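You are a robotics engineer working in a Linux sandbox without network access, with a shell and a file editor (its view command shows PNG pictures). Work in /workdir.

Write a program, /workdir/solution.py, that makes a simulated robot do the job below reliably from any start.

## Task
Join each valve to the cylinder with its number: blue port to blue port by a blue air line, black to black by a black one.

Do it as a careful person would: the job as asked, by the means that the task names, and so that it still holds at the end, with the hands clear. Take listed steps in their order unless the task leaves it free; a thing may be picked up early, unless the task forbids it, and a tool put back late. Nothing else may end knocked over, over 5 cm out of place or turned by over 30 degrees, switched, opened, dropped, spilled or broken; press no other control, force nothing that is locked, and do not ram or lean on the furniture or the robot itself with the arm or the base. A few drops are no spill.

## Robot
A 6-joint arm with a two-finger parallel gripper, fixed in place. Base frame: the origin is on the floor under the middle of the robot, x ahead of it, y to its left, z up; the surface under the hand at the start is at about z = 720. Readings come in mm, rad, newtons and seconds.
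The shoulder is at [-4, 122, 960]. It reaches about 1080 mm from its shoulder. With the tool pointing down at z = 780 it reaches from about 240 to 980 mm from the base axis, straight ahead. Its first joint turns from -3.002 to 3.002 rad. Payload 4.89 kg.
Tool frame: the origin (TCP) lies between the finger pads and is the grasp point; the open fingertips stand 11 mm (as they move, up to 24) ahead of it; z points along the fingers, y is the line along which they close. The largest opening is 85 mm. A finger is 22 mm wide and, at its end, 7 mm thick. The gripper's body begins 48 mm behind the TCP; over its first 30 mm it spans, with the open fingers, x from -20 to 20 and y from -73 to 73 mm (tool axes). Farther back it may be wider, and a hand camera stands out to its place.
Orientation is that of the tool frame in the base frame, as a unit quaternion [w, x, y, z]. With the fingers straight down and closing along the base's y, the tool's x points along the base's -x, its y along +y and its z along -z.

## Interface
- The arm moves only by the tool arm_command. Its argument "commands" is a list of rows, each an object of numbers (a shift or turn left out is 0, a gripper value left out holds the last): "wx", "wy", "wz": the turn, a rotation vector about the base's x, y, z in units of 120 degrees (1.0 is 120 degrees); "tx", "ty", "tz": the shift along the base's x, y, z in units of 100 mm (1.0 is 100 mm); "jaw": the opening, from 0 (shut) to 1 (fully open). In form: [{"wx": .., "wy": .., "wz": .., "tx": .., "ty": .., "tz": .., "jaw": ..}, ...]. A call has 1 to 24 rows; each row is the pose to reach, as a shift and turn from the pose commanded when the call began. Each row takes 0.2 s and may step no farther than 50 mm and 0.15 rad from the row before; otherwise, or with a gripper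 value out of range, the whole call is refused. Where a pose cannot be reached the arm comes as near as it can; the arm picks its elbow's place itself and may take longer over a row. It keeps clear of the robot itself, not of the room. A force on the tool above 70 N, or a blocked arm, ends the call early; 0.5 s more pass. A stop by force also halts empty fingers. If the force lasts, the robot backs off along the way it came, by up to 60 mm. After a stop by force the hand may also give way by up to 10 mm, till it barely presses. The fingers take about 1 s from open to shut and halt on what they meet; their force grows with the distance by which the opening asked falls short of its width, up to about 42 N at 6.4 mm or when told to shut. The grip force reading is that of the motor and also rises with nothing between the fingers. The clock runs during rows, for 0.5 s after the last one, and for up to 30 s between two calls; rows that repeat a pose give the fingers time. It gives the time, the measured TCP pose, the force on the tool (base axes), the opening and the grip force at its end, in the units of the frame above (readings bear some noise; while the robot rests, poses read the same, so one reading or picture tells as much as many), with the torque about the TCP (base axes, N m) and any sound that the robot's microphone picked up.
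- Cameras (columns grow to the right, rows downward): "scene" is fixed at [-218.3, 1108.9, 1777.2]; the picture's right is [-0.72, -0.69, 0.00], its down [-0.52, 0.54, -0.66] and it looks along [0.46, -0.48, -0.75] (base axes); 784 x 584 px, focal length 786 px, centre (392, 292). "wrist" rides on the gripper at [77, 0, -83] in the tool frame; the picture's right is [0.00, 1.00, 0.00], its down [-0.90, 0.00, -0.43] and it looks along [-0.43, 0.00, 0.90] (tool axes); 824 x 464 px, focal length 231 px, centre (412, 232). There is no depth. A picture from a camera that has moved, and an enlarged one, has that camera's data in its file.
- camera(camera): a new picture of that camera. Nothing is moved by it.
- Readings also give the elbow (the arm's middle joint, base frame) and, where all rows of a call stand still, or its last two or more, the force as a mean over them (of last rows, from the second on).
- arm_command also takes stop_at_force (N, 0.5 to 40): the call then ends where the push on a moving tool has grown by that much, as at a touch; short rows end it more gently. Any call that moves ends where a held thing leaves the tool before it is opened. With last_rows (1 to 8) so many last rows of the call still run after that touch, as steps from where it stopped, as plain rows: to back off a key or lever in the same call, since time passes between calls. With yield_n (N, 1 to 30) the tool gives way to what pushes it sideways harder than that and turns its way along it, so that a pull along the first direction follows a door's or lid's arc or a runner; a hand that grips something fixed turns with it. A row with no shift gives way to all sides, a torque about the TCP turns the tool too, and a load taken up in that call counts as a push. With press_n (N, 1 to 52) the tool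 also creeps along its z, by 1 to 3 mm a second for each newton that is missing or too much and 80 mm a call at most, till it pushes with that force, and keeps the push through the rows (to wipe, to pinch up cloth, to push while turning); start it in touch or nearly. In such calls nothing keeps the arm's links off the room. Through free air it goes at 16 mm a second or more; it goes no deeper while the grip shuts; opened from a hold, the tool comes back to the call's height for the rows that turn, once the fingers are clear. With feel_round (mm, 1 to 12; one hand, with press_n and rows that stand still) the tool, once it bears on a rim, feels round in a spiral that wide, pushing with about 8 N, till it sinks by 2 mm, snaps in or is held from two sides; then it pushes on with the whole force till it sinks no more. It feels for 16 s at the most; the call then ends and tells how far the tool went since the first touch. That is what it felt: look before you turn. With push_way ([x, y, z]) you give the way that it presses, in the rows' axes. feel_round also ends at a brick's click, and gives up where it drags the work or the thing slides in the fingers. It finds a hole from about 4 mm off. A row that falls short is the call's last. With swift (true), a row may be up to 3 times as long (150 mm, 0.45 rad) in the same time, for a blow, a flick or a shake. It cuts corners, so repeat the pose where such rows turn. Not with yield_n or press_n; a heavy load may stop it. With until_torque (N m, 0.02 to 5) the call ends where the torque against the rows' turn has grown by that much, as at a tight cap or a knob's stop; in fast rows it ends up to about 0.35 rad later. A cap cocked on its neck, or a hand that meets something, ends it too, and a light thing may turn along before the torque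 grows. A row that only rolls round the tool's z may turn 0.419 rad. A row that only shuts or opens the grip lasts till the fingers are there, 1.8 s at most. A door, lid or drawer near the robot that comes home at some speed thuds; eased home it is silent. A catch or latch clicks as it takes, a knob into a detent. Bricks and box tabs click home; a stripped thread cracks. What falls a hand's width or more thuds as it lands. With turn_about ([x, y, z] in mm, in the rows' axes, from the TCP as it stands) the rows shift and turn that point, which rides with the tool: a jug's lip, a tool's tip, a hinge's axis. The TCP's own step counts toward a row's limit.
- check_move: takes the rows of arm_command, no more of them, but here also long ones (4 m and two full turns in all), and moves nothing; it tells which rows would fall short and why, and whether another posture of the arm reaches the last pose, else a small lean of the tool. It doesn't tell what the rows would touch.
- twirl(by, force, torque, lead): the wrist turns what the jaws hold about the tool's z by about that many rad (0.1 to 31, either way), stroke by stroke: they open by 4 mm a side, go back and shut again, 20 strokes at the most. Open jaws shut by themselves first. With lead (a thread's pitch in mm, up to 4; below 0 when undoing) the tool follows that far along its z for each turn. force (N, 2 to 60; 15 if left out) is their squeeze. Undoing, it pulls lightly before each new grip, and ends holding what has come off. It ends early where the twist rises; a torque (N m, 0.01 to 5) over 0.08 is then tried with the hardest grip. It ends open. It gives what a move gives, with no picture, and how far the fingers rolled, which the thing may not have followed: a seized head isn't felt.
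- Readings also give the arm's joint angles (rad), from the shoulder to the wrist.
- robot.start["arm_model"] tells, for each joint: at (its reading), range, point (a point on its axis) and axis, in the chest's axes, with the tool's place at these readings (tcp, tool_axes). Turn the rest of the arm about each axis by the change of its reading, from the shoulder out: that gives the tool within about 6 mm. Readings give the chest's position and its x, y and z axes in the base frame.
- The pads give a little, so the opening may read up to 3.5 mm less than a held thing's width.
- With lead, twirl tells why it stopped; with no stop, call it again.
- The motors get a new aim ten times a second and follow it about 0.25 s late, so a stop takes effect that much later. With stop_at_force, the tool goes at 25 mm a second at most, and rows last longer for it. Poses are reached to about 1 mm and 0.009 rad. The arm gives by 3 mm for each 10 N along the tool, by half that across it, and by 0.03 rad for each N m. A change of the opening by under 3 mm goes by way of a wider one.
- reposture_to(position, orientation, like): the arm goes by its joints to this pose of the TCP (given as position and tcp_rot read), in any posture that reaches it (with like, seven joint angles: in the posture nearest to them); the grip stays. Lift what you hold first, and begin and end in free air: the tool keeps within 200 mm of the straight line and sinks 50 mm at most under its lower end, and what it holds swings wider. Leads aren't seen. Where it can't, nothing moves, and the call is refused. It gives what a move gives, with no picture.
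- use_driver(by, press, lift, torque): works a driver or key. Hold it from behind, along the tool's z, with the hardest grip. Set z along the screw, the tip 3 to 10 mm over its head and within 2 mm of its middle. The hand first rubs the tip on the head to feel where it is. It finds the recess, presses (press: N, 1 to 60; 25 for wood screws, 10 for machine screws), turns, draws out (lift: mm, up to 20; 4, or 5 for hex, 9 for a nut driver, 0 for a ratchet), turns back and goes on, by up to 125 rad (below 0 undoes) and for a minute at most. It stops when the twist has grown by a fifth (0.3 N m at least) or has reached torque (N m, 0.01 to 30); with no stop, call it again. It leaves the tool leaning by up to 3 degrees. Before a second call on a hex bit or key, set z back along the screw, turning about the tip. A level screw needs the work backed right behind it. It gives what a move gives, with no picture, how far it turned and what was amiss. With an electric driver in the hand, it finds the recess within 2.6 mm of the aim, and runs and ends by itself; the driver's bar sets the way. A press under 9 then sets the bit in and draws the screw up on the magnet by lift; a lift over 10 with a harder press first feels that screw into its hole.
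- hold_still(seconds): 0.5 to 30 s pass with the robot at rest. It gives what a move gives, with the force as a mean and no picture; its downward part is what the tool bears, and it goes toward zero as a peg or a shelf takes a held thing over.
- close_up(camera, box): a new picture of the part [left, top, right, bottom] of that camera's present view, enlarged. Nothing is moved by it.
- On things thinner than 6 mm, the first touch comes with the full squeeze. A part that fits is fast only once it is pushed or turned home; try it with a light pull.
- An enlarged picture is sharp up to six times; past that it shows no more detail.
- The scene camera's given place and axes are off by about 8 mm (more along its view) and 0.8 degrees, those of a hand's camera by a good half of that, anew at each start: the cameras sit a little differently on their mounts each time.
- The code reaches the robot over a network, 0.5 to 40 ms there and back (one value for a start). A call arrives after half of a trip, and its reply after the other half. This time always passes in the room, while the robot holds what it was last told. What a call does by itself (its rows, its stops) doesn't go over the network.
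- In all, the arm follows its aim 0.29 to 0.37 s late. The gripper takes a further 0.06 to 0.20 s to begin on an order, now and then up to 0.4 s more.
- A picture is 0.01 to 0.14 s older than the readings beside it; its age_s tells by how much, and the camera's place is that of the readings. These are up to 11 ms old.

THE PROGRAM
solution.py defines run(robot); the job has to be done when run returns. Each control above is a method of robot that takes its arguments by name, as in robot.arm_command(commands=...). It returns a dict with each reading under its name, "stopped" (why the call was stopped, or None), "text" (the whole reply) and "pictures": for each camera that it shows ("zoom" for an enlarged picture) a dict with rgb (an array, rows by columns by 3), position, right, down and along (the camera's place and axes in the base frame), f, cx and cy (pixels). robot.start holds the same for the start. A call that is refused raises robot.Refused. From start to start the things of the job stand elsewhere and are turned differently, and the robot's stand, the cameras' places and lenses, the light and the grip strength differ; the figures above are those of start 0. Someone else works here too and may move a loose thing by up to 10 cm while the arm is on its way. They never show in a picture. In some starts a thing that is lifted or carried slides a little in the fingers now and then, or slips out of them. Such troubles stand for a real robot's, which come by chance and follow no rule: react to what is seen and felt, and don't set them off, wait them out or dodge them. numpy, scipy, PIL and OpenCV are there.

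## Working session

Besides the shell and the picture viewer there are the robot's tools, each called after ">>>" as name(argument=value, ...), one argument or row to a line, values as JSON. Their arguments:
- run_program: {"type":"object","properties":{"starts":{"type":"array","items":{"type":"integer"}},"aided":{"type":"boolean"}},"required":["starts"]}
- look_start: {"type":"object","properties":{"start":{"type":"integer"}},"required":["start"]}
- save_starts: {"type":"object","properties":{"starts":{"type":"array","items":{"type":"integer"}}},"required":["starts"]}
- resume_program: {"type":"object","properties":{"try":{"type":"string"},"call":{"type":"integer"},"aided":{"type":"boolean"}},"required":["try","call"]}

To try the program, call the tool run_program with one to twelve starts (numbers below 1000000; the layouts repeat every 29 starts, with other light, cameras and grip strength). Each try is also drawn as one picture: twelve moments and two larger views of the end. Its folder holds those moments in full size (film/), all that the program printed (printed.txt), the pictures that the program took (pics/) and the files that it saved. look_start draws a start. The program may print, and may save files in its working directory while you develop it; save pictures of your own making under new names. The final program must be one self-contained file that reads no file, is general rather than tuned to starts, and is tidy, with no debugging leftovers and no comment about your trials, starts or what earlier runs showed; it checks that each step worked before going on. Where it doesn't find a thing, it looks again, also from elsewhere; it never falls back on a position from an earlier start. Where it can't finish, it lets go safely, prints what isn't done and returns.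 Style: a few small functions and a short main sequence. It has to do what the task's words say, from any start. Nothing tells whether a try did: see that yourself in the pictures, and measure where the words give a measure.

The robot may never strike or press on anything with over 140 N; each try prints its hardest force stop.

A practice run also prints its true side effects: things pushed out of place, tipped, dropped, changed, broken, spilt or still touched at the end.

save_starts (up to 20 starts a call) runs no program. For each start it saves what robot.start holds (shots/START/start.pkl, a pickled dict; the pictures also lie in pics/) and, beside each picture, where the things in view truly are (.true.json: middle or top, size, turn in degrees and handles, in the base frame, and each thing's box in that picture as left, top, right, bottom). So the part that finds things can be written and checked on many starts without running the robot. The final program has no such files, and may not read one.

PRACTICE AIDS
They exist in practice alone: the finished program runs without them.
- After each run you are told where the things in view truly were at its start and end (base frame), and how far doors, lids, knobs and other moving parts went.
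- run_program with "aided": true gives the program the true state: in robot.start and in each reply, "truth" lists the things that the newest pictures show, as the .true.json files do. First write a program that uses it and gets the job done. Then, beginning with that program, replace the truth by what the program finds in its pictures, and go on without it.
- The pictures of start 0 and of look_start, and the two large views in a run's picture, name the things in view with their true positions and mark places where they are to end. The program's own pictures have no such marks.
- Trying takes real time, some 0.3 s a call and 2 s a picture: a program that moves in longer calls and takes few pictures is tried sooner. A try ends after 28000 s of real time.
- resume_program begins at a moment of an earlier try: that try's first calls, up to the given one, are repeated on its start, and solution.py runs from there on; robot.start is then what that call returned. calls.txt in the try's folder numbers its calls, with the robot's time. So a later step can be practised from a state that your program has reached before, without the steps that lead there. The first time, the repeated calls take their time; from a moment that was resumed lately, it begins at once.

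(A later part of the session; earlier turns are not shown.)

View /workdir/dev/v.png

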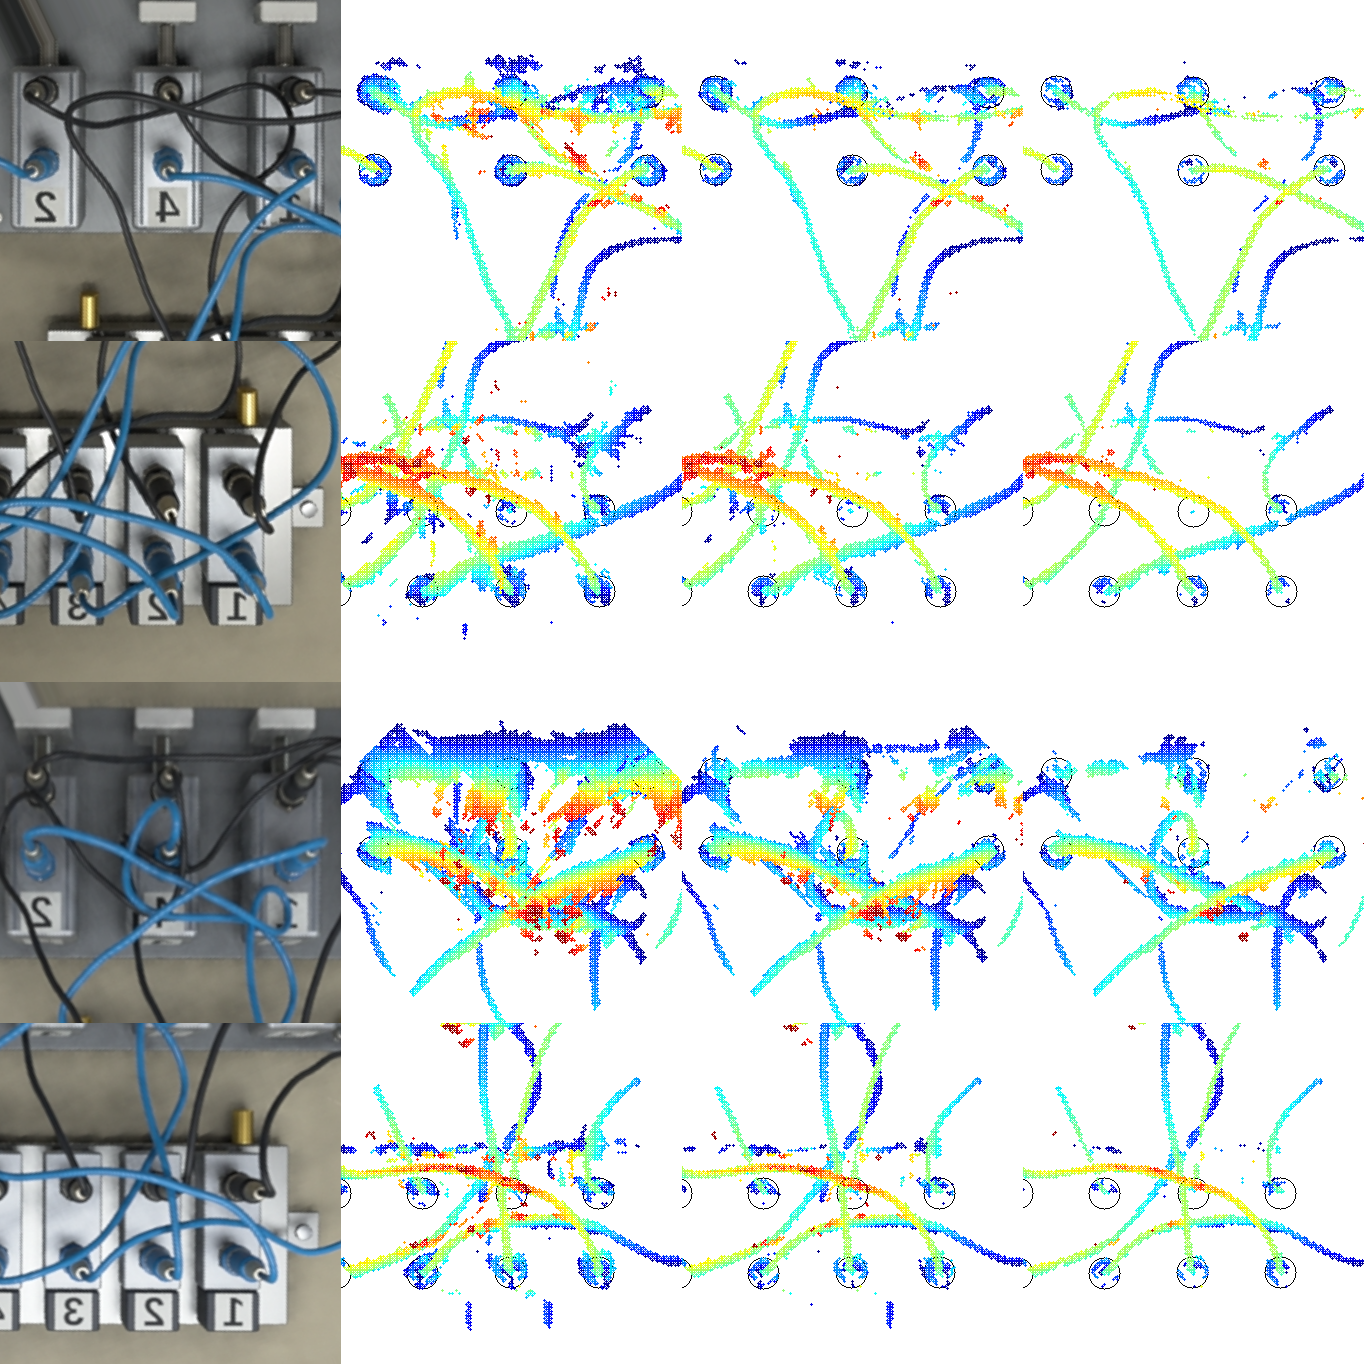

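```bash
cd /workdir; ls; cat build.sh; wc -l src/*; cat src/a_base.py
```

```text
__pycache__
build.sh
dev
pics
runs
shots
solution.py
src
start0
#!/bin/sh
cd /workdir; python3 - "$@" <<'P'
import glob,sys
parts=[open(f).read().strip('\n') for f in sorted(glob.glob('src/*.py'))]
open('solution.py','w').write('\n\n\n'.join(parts)+'\n'+''.join(open(f).read() for f in sys.argv[1:]))
P
python3 -m py_compile solution.py && wc -l solution.py
  331 src/a_base.py
  192 src/b_ports.py
  162 src/c_see.py
  141 src/d_hose.py
   61 src/e_pile.py
  179 src/f_plan.py
  196 src/g_act.py
  150 src/h_main.py
 1412 total
"""Join each valve to the cylinder with its number, with one blue and one black air line.

The couplings lie flat and the ports face up. So a coupling is taken with the hand leaning over
its hose, swung upright and felt into its port. Lengths are in mm, angles in rad, forces in N.
"""
import contextlib
import functools
import itertools
from dataclasses import dataclass, field, replace

import cv2
import numpy as np
from scipy import ndimage, optimize
from scipy.spatial import cKDTree
from scipy.spatial.transform import Rotation

X, Y, UP = np.eye(3)
DEG = np.pi / 180
COLOURS = ("blue", "black")

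TABLE = 720.0
PORT_HEIGHT = 46.0              # over the table, roughly; each port is measured
PORT_GAP = 40.0                 # from a blue port to the black one beside it
LABEL_GAP, LABEL_DROP = 29.0, 9.0   # from a blue port to its number, sideways and down

# A coupling along its axis, from the middle of its body towards the stem.
CONE_END, BODY_REAR, BAND_REAR, BAND_FRONT, BODY_FRONT, STEM_END = -22.0, -12.0, 7.0, 10.0, 12.0, 24.0
BODY_RADIUS, STEM_RADIUS, HOSE_RADIUS = 7.0, 3.0, 2.0
SEAT = 11.0                     # a seated coupling's middle over its port

CAMERA_IN_TOOL = np.array([77.0, 0.0, -83.0])
CLEAR_VIEW = [206, 24, 618, 256]    # the part of the hand camera's picture above the fingers
JAW_SPAN = 85.0


class Trouble(Exception):
    """A step did not work out."""


# ---------------------------------------------------------------- geometry

def unit(v):
    return v / np.linalg.norm(v, axis=-1, keepdims=True)


def heading(angle):
    """The level unit vector at this angle from the base's x."""
    return np.stack([np.cos(angle), np.sin(angle), np.zeros_like(angle)], axis=-1)


def bearing(v):
    return np.arctan2(v[..., 1], v[..., 0])


def wrap(angle):
    return (angle + np.pi) % (2 * np.pi) - np.pi


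def at_height(point, z):
    return np.array([point[0], point[1], z])


def attitude(yaw, tilt, roll=0.0):
    """Tool axes with the camera on the side `yaw` and the fingers swung to that side by `tilt`."""
    return Rotation.from_euler("ZXY", [yaw, roll, -tilt]).as_matrix() * [1, -1, -1]


@dataclass
class Pose:
    position: np.ndarray
    axes: np.ndarray

    @classmethod
    def placing(cls, local, point, axes):
        """The pose with these axes that has the tool's point `local` at `point`."""
        return cls(point - axes @ local, axes)

    def world(self, local):
        return self.position + local @ self.axes.T

    def local(self, point):
        return (point - self.position) @ self.axes

    def shifted(self, by):
        return Pose(self.position + by, self.axes)

    def raised(self, z):
        """This pose, at that height or higher."""
        return self.shifted(UP * max(0.0, z - self.position[2]))

    def angles(self):
        """Yaw, tilt and roll, as `attitude` takes them."""
        yaw, roll, tilt = Rotation.from_matrix(self.axes * [1, -1, -1]).as_euler("ZXY")
        return np.array([yaw, -tilt, roll])


@dataclass
class Grid:
    """A rectangle of points in space, used to redraw pictures at true scale."""
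    origin: np.ndarray
    across: np.ndarray
    down: np.ndarray
    size: tuple
    scale: float

    @classmethod
    def around(cls, centre, across, down, size, scale):
        return cls(centre - (across * size[0] + down * size[1]) / 2, across, down, size, scale)

    @property
    def shape(self):
        return int(self.size[1] * self.scale) + 1, int(self.size[0] * self.scale) + 1

    def point(self, row, column):
        return self.origin + (np.multiply.outer(column, self.across) + np.multiply.outer(row, self.down)) / self.scale

    def points(self):
        return self.point(*np.indices(self.shape))

    def cell(self, points):
        """Rows and columns of these points."""
        offset = (points - self.origin) * self.scale
        return np.array([offset @ self.down, offset @ self.across])

    def read(self, image, points, order=1):
        return ndimage.map_coordinates(image, self.cell(points), order=order, mode="nearest")


# ---------------------------------------------------------------- pictures

@dataclass
class Picture:
    rgb: np.ndarray
    camera: Pose
    focal: float
    centre: np.ndarray

    @classmethod
    def of(cls, data):
        axes = np.column_stack([data["right"], data["down"], data["along"]])
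        camera = Pose(np.array(data["position"], float), Rotation.from_matrix(axes).as_matrix())
        return cls(np.asarray(data["rgb"], np.float32), camera, data["f"], np.array([data["cx"], data["cy"]]))

    def corrected(self, error):
        """This picture with its camera shifted and turned by `error`, in the camera's axes."""
        turn = Rotation.from_rotvec(error[3:]).as_matrix()
        return replace(self, camera=Pose(self.camera.world(error[:3]), self.camera.axes @ turn))

    def project(self, points):
        local = self.camera.local(points)
        return self.centre + self.focal * local[..., :2] / np.maximum(local[..., 2:], 1e-3)

    def sees(self, points):
        pixels = self.project(points)
        return ((pixels > 1) & (pixels < np.array(self.rgb.shape[1::-1]) - 1)).all(axis=-1)

    def sample(self, points, image=None):
        """The picture, or an image derived from it, where it shows these points."""
        image = self.rgb if image is None else image
        pixels = np.clip(self.project(points) - 0.5, -1e4, 1e4).astype(np.float32)
        sheet = pixels.reshape(-1, pixels.shape[-2], 2)
        values = cv2.remap(image, sheet, None, cv2.INTER_LINEAR, borderMode=cv2.BORDER_REPLICATE)
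        return values.reshape(pixels.shape[:-1] + image.shape[2:])


def blueness(rgb):
    return np.clip((rgb[..., 2] - rgb[..., 0]) / (rgb[..., 2] + 30), 0, 0.5) * 2


def annulus(inner, outer, reach, scale):
    """A filter that averages over a ring."""
    steps = int(reach * scale)
    radius = np.hypot(*np.mgrid[-steps:steps + 1, -steps:steps + 1]) / scale
    ring = ((radius >= inner) & (radius <= outer)).astype(np.float32)
    return ring / ring.sum()


def peaks(score, spacing, least, most):
    """Rows and columns of the highest local maxima, best first."""
    found = np.argwhere((score == ndimage.maximum_filter(score, spacing)) & (score > least))
    return found[np.argsort(-score[tuple(found.T)])[:most]]


# ---------------------------------------------------------------- the arm

class Kinematics:
    """Which poses the arm reaches in its present posture."""

    def __init__(self, start):
        model = start["arm_model"]
        points, axes = np.array(model["point"]), np.array(model["axis"])
        span = lambda a, b, axis: np.linalg.norm(np.cross(b - a, axis))
        self.foot = points[0] + start["chest position"]
        self.stretch = span(points[1], points[3], axes[1]) + span(points[3], points[4], axes[1])
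        self.offset = (points[5] - points[0]) @ axes[1]
        self.wrist_link = (points[6] - points[5]) @ -axes[5]
        self.hand_length = (np.array(model["tcp"]) - points[5]) @ axes[6]

    def solve(self, pose):
        """The first joint's angle, the last one's, and the two ends of the link between the wrist's bends."""
        wrist = pose.position - self.hand_length * pose.axes[:, 2]
        out = wrist - self.foot
        swing = bearing(out) - np.arcsin(min(1.0, self.offset / np.hypot(out[0], out[1])))
        link = unit(np.cross(pose.axes[:, 2], heading(swing + np.pi / 2)))
        spin = np.arctan2(-link @ pose.axes[:, 1], -link @ pose.axes[:, 0])
        return swing, spin, wrist, wrist - self.wrist_link * link

    def overreach(self, pose):
        swing, _, _, bend = self.solve(pose)
        return np.hypot((bend - self.foot) @ heading(swing), bend[2] - self.foot[2]) - (self.stretch - 14)

    def reaches(self, pose):
        swing, spin, _, bend = self.solve(pose)
        sideways = abs(pose.axes[:, 2] @ heading(swing + np.pi / 2))
        return -560 < self.overreach(pose) < 0 and abs(spin) < 2.93 and sideways < 0.92 and bend[2] > TABLE + 130

    def drawn_in(self, pose):
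        """The pose, brought towards the robot if it is too far out."""
        for _ in range(3):
            pose = pose.shifted(-max(0.0, self.overreach(pose) - 6) * heading(bearing(pose.position)))
        return pose

    def angles(self, pose):
        """The pose's angles, with the yaw counted so that no turn passes the last joint's stop."""
        swing = self.solve(pose)[0]
        yaw, tilt, roll = pose.angles()
        return np.array([swing + (yaw - swing) % (2 * np.pi), tilt, roll])

    def path(self, start, goal, step):
        """Poses from start to goal, `step` apart at most."""
        first, last = self.angles(start), self.angles(goal)
        turn = np.abs(last - first).sum()
        count = int(max(np.linalg.norm(goal.position - start.position) / step, turn / min(0.14, step / 60))) + 1
        while True:
            shares = np.arange(1, count + 1)[:, None] / count
            places = zip(start.position + shares * (goal.position - start.position), first + shares * (last - first))
            poses = [self.drawn_in(Pose(position, attitude(*angles))) for position, angles in places]
            if np.linalg.norm(np.diff([pose.position for pose in [self.drawn_in(start), *poses]], axis=0), axis=1).max() < 47:
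                return poses
            count += 2


class Arm:
    """Moves the hand and takes the hand camera's pictures."""

    def __init__(self, robot):
        self.robot = robot
        self.reading = robot.start
        self.kinematics = Kinematics(robot.start)
        self.camera_error = np.zeros(6)
        self.full_view = Picture.of(robot.start["pictures"]["wrist"])
        self.mount = Pose(self.pose.local(self.full_view.camera.position), self.pose.axes.T @ self.full_view.camera.axes)

    @property
    def pose(self):
        w, x, y, z = self.reading["tcp_rot"]
        return Pose(np.array(self.reading["position"], float), Rotation.from_quat([x, y, z, w]).as_matrix())

    @property
    def force(self):
        return np.array(self.reading.get("mean force", self.reading["contact_force"]))

    @property
    def opening(self):
        return self.reading["gripper_width"]

    def command(self, rows, **options):
        self.reading = self.robot.arm_command(commands=rows, **options)
        return not self.reading["stopped"]

    def move(self, *goals, step=45.0, jaw=None, settle=1, **options):
        """Go through these poses; False if the move was stopped on its way."""
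        poses = []
        for goal in goals:
            poses += self.kinematics.path(poses[-1] if poses else self.pose, goal, step)
        poses += poses[-1:] * settle
        base = self.pose
        for first in range(0, len(poses), 24):
            part = poses[first:first + 24]
            if not self.command([self.row(base, pose, jaw) for pose in part], **options):
                return False
            base = part[-1]
        return True

    @staticmethod
    def row(base, pose, jaw):
        shift = (pose.position - base.position) / 100
        turn = Rotation.from_matrix(pose.axes @ base.axes.T).as_rotvec() / (120 * DEG)
        row = dict(zip(("tx", "ty", "tz", "wx", "wy", "wz"), map(float, [*shift, *turn])))
        return row if jaw is None else dict(row, jaw=jaw / JAW_SPAN)

    def set_jaw(self, opening):
        self.command([{"jaw": opening / JAW_SPAN}] * 2)

    def zoom(self, box):
        self.reading = dict(self.reading, **self.robot.close_up(camera="wrist", box=[int(edge) for edge in box]))
        return Picture.of(self.reading["pictures"]["zoom"]).corrected(self.camera_error)

    def look_at(self, points, margin):
        """An enlarged picture of these points and `margin` mm around them."""
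        pose = self.pose
        view = replace(self.full_view, camera=Pose(pose.world(self.mount.position), pose.axes @ self.mount.axes))
        view = view.corrected(self.camera_error)
        points = np.reshape(points, (-1, 3))
        pixels = view.project(points)
        border = margin * view.focal / view.camera.local(points)[:, 2:]
        low, high = (pixels - border).min(axis=0), (pixels + border).max(axis=0)
        frame = np.array(view.rgb.shape[1::-1])
        size = frame * np.clip(((high - low) / frame).max(), 1 / 6, 1)
        corner = np.clip((low + high - size) / 2, 0, frame - size)
        return self.zoom([*corner, *corner + size])

    def viewpoint(self, target, distance, yaw, tilt):
        """A pose in reach from which the camera sees the target, above the fingers, or None."""
        sight = unit(np.array([-0.13, 0.0, 1.0]))
        for lean in np.arange(0, 50, 5) * DEG:
            inward = Rotation.from_rotvec(lean * heading(bearing(target) - np.pi / 2)).as_matrix()
            pose = Pose.placing(CAMERA_IN_TOOL + sight * distance, target, inward @ attitude(yaw, tilt))
            if self.kinematics.reaches(pose):
                return pose
        return None

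    def tour(self, stations, subject=None, margin=0.0):
        """Pictures of the subject's points, or of all that is in clear view, from each viewpoint in reach."""
        pictures = []
        for pose in filter(None, itertools.starmap(self.viewpoint, stations)):
            if self.move(pose, jaw=JAW_SPAN, settle=0 if subject is None else 1):
                pictures.append(self.zoom(CLEAR_VIEW) if subject is None else self.look_at(subject, margin))
        return pictures
```

```bash
cd /workdir; cat src/b_ports.py src/c_see.py
```

```text
# ---------------------------------------------------------------- ports and their numbers

# Yaw and tilt in degrees, distance, and how far to the side of the ports the camera aims.
CALIBRATION_VIEWS = [(0, -15, 400, 0), (0, 0, 300, 220), (90, 0, 300, 200), (90, 25, 260, -100),
                     (0, 18, 240, 0), (-90, 25, 260, 100), (-90, 0, 300, -200), (0, 0, 300, -220)]


@dataclass
class Bench:
    """The ports, by block (0 valves, 1 cylinders), colour and place in the row."""
    ports: np.ndarray
    partner: np.ndarray = None      # for each valve, the cylinder with its number
    plugged: set = field(default_factory=set)   # (block, colour, place) of the ports that have a coupling

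    def mate(self, key):
        """The port that is to be joined to this one."""
        block, colour, place = key
        return 1 - block, colour, int(np.argsort(self.partner)[place] if block else self.partner[place])

    def roof(self, points):
        """The height up to which things may stand under these points."""
        beyond = (self.ports[0, 0].mean(axis=0) - points) @ self.across
        return np.select([beyond < -55, beyond < 90], [TABLE + 15, self.ports[0, ..., 2].max()], self.ports[..., 2].max())

    def relief(self, points):
        """The height of the blocks over the table if they reach to these points, or else inf."""
        ports = self.ports.reshape(-1, 3)
        distance, nearest = cKDTree(ports[:, :2]).query(points[..., :2])
        in_line = np.abs((points - ports[nearest]) @ self.along) < 22
        return np.where(distance > 85, np.inf, np.where(in_line, ports[nearest, 2] - TABLE, 24.0))

    @property
    def centre(self):
        return self.ports.mean(axis=(0, 1, 2))

    @property
    def along(self):
        return unit((self.ports[:, :, -1] - self.ports[:, :, 0]).mean(axis=(0, 1)) * [1, 1, 0])

    @property
    def across(self):
        return np.cross(UP, self.along)


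def find_rows(picture):
    """Two parallel rows of four blue rings, the closer-set one first, or None."""
    grid = Grid.around(UP * (TABLE + PORT_HEIGHT), X, Y, (2200, 2200), 1.0)
    points = grid.points()
    blue = picture.sample(points, blueness(picture.rgb)) * picture.sees(points)
    score = cv2.filter2D(blue, -1, annulus(4.5, 8, 20, 1) - annulus(0, 3, 20, 1) / 2 - annulus(13, 19, 20, 1))
    cells = peaks(score, 15, 0.12, 60)
    rings, strength = grid.point(*cells.T), score[tuple(cells.T)]
    rows = []
    for first, last in itertools.combinations(rings, 2):
        misses = np.linalg.norm(np.linspace(first, last, 4)[:, None] - rings, axis=2)
        if 35 < np.linalg.norm(last - first) / 3 < 90 and misses.min(axis=1).max() < 4:
            members = misses.argmin(axis=1)
            rows.append((strength[members].sum(), rings[members]))
    rows.sort(key=lambda row: -row[0])
    for (_, one), (_, other) in itertools.combinations(rows, 2):
        way, gap = unit(one[3] - one[0]), other.mean(axis=0) - one.mean(axis=0)
        if abs(unit(other[3] - other[0]) @ way) > 0.97 and abs(gap @ way) < 80 and 100 < np.linalg.norm(gap) < 260:
            way = way * np.sign(np.cross(one.mean(axis=0), way)[2])
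            pair = [row[np.argsort(row @ way)] for row in (one, other)]
            return np.array(sorted(pair, key=lambda row: np.linalg.norm(row[3] - row[0])))
    return None


def search_rows(arm):
    """The blue ports, roughly: from the first pictures, or else by looking around."""
    for data in arm.robot.start["pictures"].values():
        rows = find_rows(Picture.of(data))
        if rows is not None:
            return rows
    ahead = bearing(arm.pose.position)
    for way in ahead + np.array([0, 20, -20, 40, -40, 60, -60]) * DEG:
        for rows in map(find_rows, arm.tour([(680 * heading(way) + UP * TABLE, 450, way + np.pi, 0.0)])):
            if rows is not None:
                return rows
    raise Trouble("the valves and cylinders were not found")


def find_ring(picture, guess, colour, reach):
    """The middle of a port near the guess and level with it, or None."""
    grid = Grid.around(guess, X, Y, (2 * reach + 24, 2 * reach + 24), 3.0)
    rgb = picture.sample(grid.points())
    collar = blueness(rgb) if colour == "blue" else -np.log(rgb.mean(axis=2) + 20)
    pattern = annulus(4.6, 8.2, 12, 3) - (annulus(3.2, 4.2, 12, 3) + annulus(9.5, 12, 12, 3)) / 2
    match = cv2.matchTemplate(collar, pattern, cv2.TM_CCOEFF_NORMED)
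    centre = grid.point(*np.array(np.unravel_index(match.argmax(), match.shape)) + pattern.shape[0] // 2)
    ways, radii = heading(np.arange(48) * np.pi / 24), np.arange(3.0, 6.0, 0.05)
    terms = np.column_stack([ways[:, :2], np.ones(len(ways))])
    red = np.ascontiguousarray(picture.rgb[..., 0])
    for _ in range(4):
        profile = picture.sample(centre + ways[:, None] * radii[:, None], red)
        fall = np.clip(-ndimage.gaussian_filter1d(profile, 3, order=1), 1e-3, None) ** 3
        edge = fall @ radii / fall.sum(axis=1)
        fit = np.linalg.lstsq(terms, edge, rcond=None)[0]
        centre = centre + [fit[0], fit[1], 0]
    is_round = np.std(edge - terms @ fit) < 0.2 and 3.8 < fit[2] < 4.9
    return centre if is_round and picture.sees(centre + ways * 6).all() else None


def sightings(pictures, guesses, colour, reach):
    """(picture, port, pixel) for every port that a picture shows clearly."""
    found = []
    for (i, picture), (k, guess) in itertools.product(enumerate(pictures), enumerate(guesses)):
        centre = find_ring(picture, guess, colour, reach)
        if centre is not None:
            found.append((i, k, picture.project(centre)))
    return found


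def adjust(pictures, seen, guesses):
    """The camera's mounting error and the ports' places that best explain the sightings."""
    def misses(unknown):
        ports = unknown[6:].reshape(-1, 3)
        pixels = [picture.corrected(unknown[:6]).project(ports) for picture in pictures]
        return np.concatenate([unknown[:3] / 40, unknown[3:6] * 15, (ports - guesses).ravel() / 200,
                               *[pixels[i][k] - pixel for i, k, pixel in seen]])

    start = np.concatenate([np.zeros(6), guesses.ravel()])
    best = optimize.least_squares(misses, start, loss="soft_l1", f_scale=0.4, x_scale="jac").x
    return best[:6], best[6:].reshape(-1, 3)


def black_beside(pictures, row):
    """Where the black ports of a row of blue ones should be: on its darker side."""
    side = np.cross(UP, unit(row[3] - row[0])) * PORT_GAP
    collar = 6.3 * heading(np.arange(12) * np.pi / 6)
    shade = lambda ports: np.median([picture.sample(ports[:, None] + collar) for picture in pictures])
    return min(row + side, row - side, key=shade)


def digit(picture, blue, black):
    """The number beside a pair of ports, cut out and brought to a standard size, or None."""
    down = unit((blue - black) * [1, 1, 0])
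    grid = Grid.around(blue + down * LABEL_GAP - UP * LABEL_DROP, np.cross(UP, down), down, (30, 30), 4.0)
    if not picture.sees(grid.points()).all():
        return None
    grey = picture.sample(grid.points()).mean(axis=2)
    middle = grey[24:-24, 24:-24]
    marks, count = ndimage.label(grey < (np.percentile(middle, 3) + np.percentile(middle, 85)) / 2)
    sizes = np.bincount(marks.ravel(), minlength=count + 1)
    sizes[np.unique([0, *marks[[0, -1]].ravel(), *marks[:, [0, -1]].ravel()])] = 0
    rows, columns = np.nonzero(marks == sizes.argmax())
    if not sizes.any() or not 11 < np.ptp(rows) / grid.scale < 19:
        return None
    mark = (marks == sizes.argmax()).astype(np.float32)
    height = int(np.ptp(rows)) + 1
    mark = cv2.getRectSubPix(mark, (height, height), ((columns.min() + columns.max()) / 2, (rows.min() + rows.max()) / 2))
    mark = cv2.GaussianBlur(cv2.resize(mark, (24, 24), interpolation=cv2.INTER_AREA), (0, 0), 0.8)
    return unit((mark - mark.mean()).ravel())


def match_numbers(pictures, ports):
    """For each valve the cylinder whose number looks the same, or None if that isn't plain."""
    digits = np.zeros((2, 4, 24 * 24))
    for block, place in np.ndindex(2, 4):
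        views = [digit(picture, *ports[block, :, place]) for picture in pictures]
        views = [view for view in views if view is not None]
        if not views:
            return None
        digits[block, place] = unit(np.median(views, axis=0))
    likeness = digits[0] @ digits[1].T
    partner = likeness.argmax(axis=1)
    return partner if len(set(partner)) == 4 and likeness.max(axis=1).min() > 0.8 else None


def measure_bench(arm):
    """Look at the blocks from several sides; this also calibrates the hand camera."""
    rows = search_rows(arm)
    facing = bearing(rows[0, 3] - rows[0, 0]) + np.pi / 2
    closer = map(find_rows, arm.tour([(rows.mean(axis=(0, 1)), 330, facing, 10 * DEG)], rows, 60))
    blue = next((found for found in closer if found is not None), rows).reshape(-1, 3)
    pictures = []
    for ahead in facing + np.array([0, 20, -20]) * DEG:
        pictures += arm.tour([(blue.mean(axis=0) + aside * heading(ahead + (yaw + 90) * DEG), distance, ahead + yaw * DEG, tilt * DEG)
                              for yaw, tilt, distance, aside in CALIBRATION_VIEWS], blue, 40)
        error, blue = adjust(pictures, sightings(pictures, blue, "blue", 16), blue)
        true = [picture.corrected(error) for picture in pictures]
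        black = np.concatenate([black_beside(true, row) for row in blue.reshape(2, 4, 3)])
        seen = sightings(true, blue, "blue", 3) + [(i, k + 8, at) for i, k, at in sightings(true, black, "black", 3)]
        error, ports = adjust(pictures, seen, np.concatenate([blue, black]))
        ports = ports.reshape(2, 2, 4, 3).swapaxes(0, 1)
        partner = match_numbers(true, ports)
        if partner is not None and np.bincount([k for _, k, _ in seen], minlength=16).min() >= 2:
            arm.camera_error, arm.table = error, table_colour(pictures)
            return Bench(ports, partner)
    raise Trouble("the ports or their numbers could not be made out")


# ---------------------------------------------------------------- couplings

@dataclass
class Coupling:
    centre: np.ndarray      # the middle of the body
    axis: np.ndarray        # towards the stem
    clarity: float = 0.0    # how well the pictures show its outline

    def at(self, along):
        return self.centre + np.multiply.outer(along, self.axis)

    def distance(self, points, rear, front):
        """How far these points are from a stretch of the axis."""
        along = np.clip((points - self.centre) @ self.axis, rear, front)
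        return np.linalg.norm(points - self.at(along), axis=-1)

    def settled(self):
        """The coupling laid flat on the table, unless it is plainly raised."""
        if self.centre[2] > TABLE + BODY_RADIUS + 2 or abs(self.axis[2]) > 0.14:
            return self
        return replace(self, centre=at_height(self.centre, TABLE + BODY_RADIUS), axis=heading(bearing(self.axis)))


def table_colour(pictures):
    pixels = np.concatenate([picture.rgb[::4, ::4].reshape(-1, 3) for picture in pictures])
    pixels = pixels[(pixels[:, 0] > 1.08 * pixels[:, 2]) & (pixels[:, 0] < 1.6 * pixels[:, 2])]
    return np.median(pixels[pixels[:, 1] >= np.percentile(pixels[:, 1], 30)], axis=0)


@dataclass
class View(Picture):
    """A picture prepared for one colour of line."""
    layers: np.ndarray      # red, green and blue as log shades of the table, and how much a pixel has the colour
    relief: np.ndarray      # stands out by about 1 on a hose of the colour


def prepared(pictures, colour, table):
    views = []
    for picture in pictures:
        shade = cv2.GaussianBlur(picture.rgb, (0, 0), 0.6) / table
        log = np.log(shade + 0.12)
        blue = np.clip(((shade[..., 2] - shade[..., 0]) / (shade[..., 2] + 0.15) - 0.2) / 0.3, 0, 1)
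        black = np.clip((0.72 - shade.mean(axis=2)) / 0.3, 0, 1) * (1 - blue)
        share, relief = (blue, log[..., 2] - log[..., 0]) if colour == "blue" else (black, -log.max(axis=2))
        views.append(View(picture.rgb, picture.camera, picture.focal, picture.centre, np.dstack([log, share]), np.dstack([np.minimum(1.5 * share, 1), relief / 0.3])))
    return views


def coupling_outline():
    """Points on a coupling's edges.

    Columns: along the axis, sideways, towards the camera if that is behind the point, the same if
    it is ahead, the step across the edge (along, sideways), and whether that step leaves the colour.
    """
    rows = []
    depth = lambda radius, side: np.sqrt(radius ** 2 - side ** 2)
    for side in np.linspace(-5.4, 5.4, 9):
        rows += [(BAND_REAR, side, depth(7.1, side), depth(7.1, side), 1, 0, 1),
                 (BAND_FRONT, side, depth(7.1, side), depth(7.1, side), -1, 0, 1)]
    for side in np.linspace(-3.2, 3.2, 6):
        rows.append((BODY_REAR, side, depth(4.5, side), depth(BODY_RADIUS, side), -1, 0, 1))
    for side in np.linspace(-1.8, 1.8, 3):
        rows += [(BODY_FRONT, side, depth(BODY_RADIUS, side), depth(STEM_RADIUS, side), 1, 0, 1),
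                 (STEM_END, side, depth(2.8, side), -depth(2.8, side), 1, 0, 0),
                 (CONE_END, side / 2, depth(HOSE_RADIUS, side / 2), depth(3.2, side / 2), 1, 0, 1)]
    for sign in (-1, 1):
        rows += [(BODY_REAR, sign * 5.6, -4.2, 4.2, -1, 0, 1), (BODY_FRONT, sign * 5.0, 4.9, -4.9, 1, 0, 1)]
        rows += [(along, sign * BODY_RADIUS, 0, 0, 0, sign, 1) for along in np.linspace(-10, 5, 7)]
        rows += [(along, sign * STEM_RADIUS, 0, 0, 0, sign, 0) for along in np.linspace(16, 22.5, 5)]
        rows += [(along, sign * (6.06 + 0.13 * along), 0, 0, 0, sign, 0) for along in np.linspace(-21, -15, 4)]
    return np.array(rows)


OUTLINE = coupling_outline()


def outline_match(view, centres, axes, width):
    """How well a view shows a coupling at each of these poses, from 0 to 1."""
    along, side, behind, ahead, step_along, step_side, coloured = OUTLINE.T
    sight = view.camera.position - centres
    sideways = unit(np.cross(axes, sight))
    towards = np.cross(sideways, axes)
    height = np.where((sight * axes).sum(axis=1)[:, None] > along, ahead, behind)
    axes, sideways, towards = axes[:, None], sideways[:, None], towards[:, None]
    points = centres[:, None] + along[:, None] * axes + side[:, None] * sideways + height[..., None] * towards
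    step = width * (step_along[:, None] * axes + step_side[:, None] * sideways)
    change = view.sample(points - step, view.layers) - view.sample(points + step, view.layers)
    contrast = np.tanh(np.linalg.norm(change[..., :3], axis=2) / 0.6)
    return (np.where(coloured, (contrast + change[..., 3]) / 2, contrast) * view.sees(points)).mean(axis=1)


def fit_coupling(views, guess, shifts, turns, widths, tries=60):
    """The coupling near the guess that the views show best.

    `shifts` and `turns` list the vectors by which its middle and its axis may well be off,
    `widths` over how many mm the edges are judged, round by round.
    """
    freedom = np.array([[*shift, 0, 0, 0] for shift in shifts] + [[0, 0, 0, *turn] for turn in turns])
    random = np.random.default_rng(0)
    mean, spread = np.zeros(len(freedom)), np.eye(len(freedom))
    for step in widths:
        trials = np.vstack([mean, random.multivariate_normal(mean, spread, tries * len(freedom))])
        change = trials @ freedom
        centres, axes = guess.centre + change[:, :3], unit(guess.axis + change[:, 3:])
        score = np.mean([outline_match(view, centres, axes, step) for view in views], axis=0)
        best = np.argsort(0.002 * (trials ** 2).sum(axis=1) - score)[:6 * len(freedom)]
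        mean, spread = trials[best].mean(axis=0), 1.3 * np.cov(trials[best].T) + 0.08 * spread
    return Coupling(centres[best[0]], axes[best[0]], score[best[0]])


def fit_lying(views, guess, reach):
    """Fit a coupling that lies on the table; several views also tell its height and slope."""
    sideways = unit(np.cross(UP, guess.axis))
    shifts, turns = [reach * guess.axis, reach * sideways], [0.06 * reach * sideways]
    if len(views) > 1:
        shifts, turns = shifts + [1.5 * UP], turns + [0.08 * UP]
    return fit_coupling(views, guess, shifts, turns, np.geomspace(1.2, 0.6, 6))


def refit(fit, views, guess, normal):
    """The better fit: near the guess, or after a wide search in the plane with this normal."""
    square = np.cross(normal, guess.axis)
    rough = fit_coupling(views, guess, [6 * guess.axis, 4 * square], [0.4 * square], [1.4], tries=2500)
    return max(fit(guess), fit(rough), key=lambda coupling: coupling.clarity)


def fused(views, points):
    """The colour's layer at these points, in each view that sees them (else nan)."""
    return np.array([np.where(view.sees(points), view.sample(points, view.layers)[..., 3], np.nan) for view in views])


def mean_seen(layers):
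    return np.nansum(layers, axis=0) / np.maximum(np.isfinite(layers).sum(axis=0), 1)


def resting_poses():
    """Offsets and axes of couplings that lie flat around a point, or stand on their stems."""
    poses = []
    for way, pitch in itertools.product(heading(np.arange(24) * np.pi / 12), np.array([0, 20, 45]) * DEG):
        lift = max(0.0, STEM_END * np.sin(pitch) + STEM_RADIUS - BODY_RADIUS)
        poses += [(along * way + lift * UP, way * np.cos(pitch) - UP * np.sin(pitch)) for along in (-1, 1, 3, 5)]
    return np.moveaxis(poses, 1, 0)


def find_couplings(views, grid, region):
    """All couplings of the views' colour that rest on this region of the table."""
    points = grid.points() + UP * BODY_RADIUS
    body = mean_seen(fused(views, points)).astype(np.float32)
    blob = cv2.filter2D(body, -1, annulus(0, 6, 18, grid.scale) - 0.7 * annulus(12, 18, 18, grid.scale))
    offsets, axes = resting_poses()
    couplings = []
    for row, column in peaks(blob * region, int(9 * grid.scale), 0.3, 20):
        point = points[row, column]
        seeing = [view for view in views if view.sees(point + 20 * axes).all()]
        if len(seeing) < 2 or any(other.distance(point, CONE_END, STEM_END) < 8 for other in couplings):
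            continue
        score = np.mean([outline_match(view, point + offsets, axes, 1.4) for view in seeing], axis=0)
        if score.max() > 0.2:
            found = fit_lying(seeing, Coupling(point + offsets[score.argmax()], axes[score.argmax()]), 1.5)
            if found.clarity > 0.32 and all(np.linalg.norm(found.centre - other.centre) > 11 for other in couplings):
                couplings.append(found.settled())
    return couplings
```

```bash
cd /workdir; cat src/d_hose.py src/e_pile.py
```

```text
# ---------------------------------------------------------------- hoses

HOSE_LENGTH, HOSE_STEP = 398.0, 5.0
HOSE_TURNS = np.array(list(itertools.product([0, 0.06, -0.06, 0.15, -0.15, 0.28, -0.28, 0.44, -0.44],
                                             [0, 0.09, -0.09, 0.24, -0.24])))


@dataclass
class Line:
    ends: tuple             # two couplings; the second is None where the hose was lost from sight
    hose: np.ndarray        # points along its middle, from the first end to the second
    score: float
    lead: float = 0.0

    @property
    def points(self):
        """Points along the hose and its couplings."""
        first, last = [[] if end is None else end.at(np.arange(CONE_END + 4, STEM_END, 4)) for end in self.ends]
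        return np.array([*first[::-1], *self.hose, *last])


def hose_match(views, points, ways):
    """How well the views show a hose through these points in these directions, up to 1."""
    total, count = np.zeros(len(points)), np.zeros(len(points))
    for view in views:
        seen = view.sees(points)
        if seen.any():
            side = unit(np.cross(ways[seen], view.camera.position - points[seen]))
            share, relief = view.sample(points[seen] + np.multiply.outer([-3.6, -0.9, 0.9, 3.6], side), view.relief).T
            edges = np.tanh(relief[:, 1:3].min(axis=1, keepdims=True) - relief[:, [0, 3]])
            total[seen] += (0.6 * edges.max(axis=1) + 0.4 * edges.min(axis=1)) * share[:, 1:3].mean(axis=1)
            count += seen
    return total / (count + 0.3)


def best_per_cell(keys, most):
    """Indices of the first `most` rows of each kind."""
    codes = np.floor(keys).astype(np.int64) @ 1021 ** np.arange(keys.shape[1])
    order = np.argsort(codes, kind="stable")
    rank = np.arange(len(order)) - np.searchsorted(codes[order], codes[order])
    return np.sort(order[rank < most])


def follow_hose(views, start):
    """A beam search along the hose to past its middle. For each step: points, directions, scores, forerunners."""
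    points, ways, scores, recent = start.at([CONE_END]), -start.axis[None], np.zeros(1), np.ones(1)
    steps = [(points, ways, scores, [0])]
    for length in np.arange(0, 0.68 * HOSE_LENGTH, HOSE_STEP):
        side = unit(np.cross(ways, UP + 0.01 * X))
        turned = unit(ways[:, None] + HOSE_TURNS @ np.stack([side, np.cross(side, ways)], axis=1)).reshape(-1, 3)
        before = np.repeat(np.arange(len(points)), len(HOSE_TURNS))
        reached = points[before] + HOSE_STEP * turned
        match = hose_match(views, reached - turned, turned)
        stiffness = 1.2 if length == 0 or abs(length - HOSE_LENGTH / 2) < 40 else 5.0
        bending = np.tile(stiffness * (HOSE_TURNS ** 2).sum(axis=1), len(points))
        total = scores[before] + match - bending - 0.004 * np.clip(np.abs(reached[:, 2] - TABLE - HOSE_RADIUS), 0, 12)
        lately = 0.7 * recent[before] + 0.3 * match
        keep = np.argsort(-total)
        keep = keep[lately[keep] > 0.12]
        keep = keep[best_per_cell(np.column_stack([reached[keep] / 1.5, turned[keep] / 0.2]), 1)]
        keep = keep[best_per_cell(np.column_stack([reached[keep] / 8, turned[keep] / 0.5]), 3)]
        keep = keep[np.argsort(-lately[keep] - 0.04 * total[keep])[:130]]
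        if not len(keep):
            break
        points, ways, scores, recent = reached[keep], turned[keep], total[keep], lately[keep]
        steps.append((points, ways, scores, before[keep]))
    return steps


def course(steps, count, index):
    """The points that led to this one, back to the coupling."""
    for points, _, _, before in steps[count::-1]:
        yield points[index]
        index = before[index]


def line_between(ends, searches):
    """The best hose of the right length in which the searches from two couplings meet, or None."""
    tips = []
    for steps in searches:
        rows = [np.column_stack([*step[:3], np.full(len(step[0]), count), np.arange(len(step[0]))])
                for count, step in enumerate(steps) if count * HOSE_STEP > 0.28 * HOSE_LENGTH]
        tips.append(np.concatenate([np.zeros((0, 9)), *rows]))
    close = cKDTree(tips[0][:, :3]).sparse_distance_matrix(cKDTree(tips[1][:, :3]), 3.0, output_type="ndarray")
    one, other = tips[0][close["i"]], tips[1][close["j"]]
    gap, way = other[:, :3] - one[:, :3], one[:, 3:6]
    ahead, counts = (gap * way).sum(axis=1), one[:, 7] + other[:, 7]
    excess = counts * HOSE_STEP + ahead - HOSE_LENGTH
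    kink = ((way + other[:, 3:6]) ** 2).sum(axis=1)
    worth = (one[:, 6] + other[:, 6] - 5 * kink - (close["v"] ** 2 - ahead ** 2) / 3 - (excess / 6) ** 2) / counts
    if not (worth > 0.2).any():
        return None
    halves = [list(course(steps, *tip[worth.argmax(), 7:].astype(int))) for steps, tip in zip(searches, (one, other))]
    return Line(ends, np.array(halves[0][::-1] + halves[1][1:]), worth.max())


def pairings(indices, options):
    """All ways to pair off these indices by the options, leaving any of them out."""
    if not indices:
        yield []
        return
    first, rest = indices[0], indices[1:]
    yield from pairings(rest, options)
    for other in rest:
        if (first, other) in options:
            for pairs in pairings([index for index in rest if index != other], options):
                yield [(first, other), *pairs]


def crossings(line, other):
    """How far the line lies above the other one, at each place where they cross."""
    own, others = line.points, other.points
    distance, nearest = cKDTree(others[:, :2]).query(own[:, :2])
    places, count = ndimage.label(distance < 3.5)
    return [np.mean((own[:, 2] - others[nearest, 2])[places == place + 1]) for place in range(count)]


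def loose_line(end, steps):
    """The hose behind a coupling for as far as it is plain to see, or None if it has none."""
    count = np.argmax([scores.max() - 0.35 * count for count, (_, _, scores, _) in enumerate(steps)])
    scores = steps[count][2]
    return Line((end, None), np.array(list(course(steps, count, scores.argmax()))[::-1]), scores.max() / count) if count > 10 else None


def find_lines(views, couplings):
    """The lines that these couplings belong to; a whole line gets its lead over the best pairing without it."""
    searches = [follow_hose(views, coupling) for coupling in couplings]
    options = {(i, k): line_between((couplings[i], couplings[k]), (searches[i], searches[k]))
               for i, k in itertools.combinations(range(len(couplings)), 2)}
    options = {pair: line for pair, line in options.items() if line is not None and line.score > 0.3}
    shared = {(one, other): np.mean(cKDTree(options[one].hose).query(options[other].hose)[0] < 3)
              for one, other in itertools.combinations(options, 2)}

    def worth(pairs):
        return sum(options[pair].score - 0.2 for pair in pairs) - 0.6 * sum(map(shared.get, itertools.combinations(pairs, 2)))

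    ranked = sorted(pairings(list(range(len(couplings))), options), key=worth, reverse=True)
    best = ranked[0]
    lines = [replace(options[pair], lead=worth(best) - worth(next(pairs for pairs in ranked if pair not in pairs))) for pair in best]
    single = [loose_line(couplings[i], searches[i]) for i in range(len(couplings)) if not any(i in pair for pair in best)]
    return lines + [line for line in single if line is not None]
# ---------------------------------------------------------------- the pile of lines

TALL = 58.0     # the height taken for anything on the table that is neither a line nor a block

# Where the camera aims (towards the robot, away from the blocks) and the hand's tilt in degrees.
PILE_VIEWS = [(150, 170, -8), (0, 190, -16), (-150, 170, -8), (-150, 370, 16), (0, 340, 22), (150, 370, 16)]


@dataclass
class Pile:
    """The loose lines of one colour and what lies around them."""
    lines: list
    grid: Grid
    fixed: np.ndarray       # the height over the table of all that must not be touched
    hoses: np.ndarray       # where hoses lie on the table
    room: np.ndarray        # how far it is to the table's edge or to a fixed thing

    @property
    def couplings(self):
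        return [end for line in self.lines for end in line.ends if end is not None]

    def burden(self, line):
        """At how many places this line lies under another one; a doubtful place counts half."""
        heights = [height for other in self.lines if other is not line for height in crossings(line, other)]
        return np.clip(0.5 - np.array(heights) / 4, 0, 1).sum()


def map_table(views, grid, bench):
    """An empty pile with its maps. The grid's rows run towards the robot."""
    points = grid.points()
    bare = np.zeros(grid.shape, bool)
    for view in views:
        red, green, blue, _ = np.moveaxis(cv2.GaussianBlur(view.sample(points, view.layers), (0, 0), 1.2), 2, 0)
        bare |= view.sees(points) & (np.abs(blue - red) < 0.07) & (np.abs(green - red) < 0.05) & (np.abs(green) < 0.45)
    disc = lambda radius: (annulus(0, radius, radius, grid.scale) > 0).astype(np.uint8)
    bare = cv2.morphologyEx(bare.astype(np.uint8), cv2.MORPH_OPEN, disc(3))
    tall = cv2.morphologyEx(1 - bare, cv2.MORPH_OPEN, disc(14)) > 0
    edge = np.nonzero(bare.mean(axis=1) > 0.3)[0].max() - 3
    tall[edge:] = True
    room = ndimage.distance_transform_edt(~tall) / grid.scale
    tall[edge:] = False
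    fixed = np.zeros(grid.shape)
    fixed[tall] = np.minimum(TALL, bench.relief(points[tall]))
    for key in bench.plugged:
        fixed[np.linalg.norm((points - bench.ports[key])[..., :2], axis=2) < 10] = bench.ports[key][2] + SEAT - CONE_END - TABLE
    return Pile([], grid, fixed, mean_seen(fused(views, points + UP * HOSE_RADIUS)) > 0.6, room)


def photograph_pile(arm, bench, outward, shift):
    return arm.tour([(at_height(bench.centre + across * bench.across + out * outward + shift, TABLE), 390, bearing(-outward), tilt * DEG)
                     for across, out, tilt in PILE_VIEWS])


def read_pile(views, bench, outward, anchors=()):
    """The lines on one side of the blocks; `anchors` are plugged couplings whose hoses may lead there."""
    grid = Grid.around(at_height(bench.centre + 290 * outward, TABLE), bench.along, bench.across, (640, 700), 1.0)
    pile = map_table(views, grid, bench)
    open_table = (ndimage.minimum_filter(pile.fixed, 15) == 0) & ((grid.points() - bench.centre) @ outward > 60)
    couplings = find_couplings(views, grid, open_table)
    lines = find_lines(views, couplings[:10] + list(anchors))
    return replace(pile, lines=[line for line in lines if all(line.ends[0] is not anchor for anchor in anchors)])
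```

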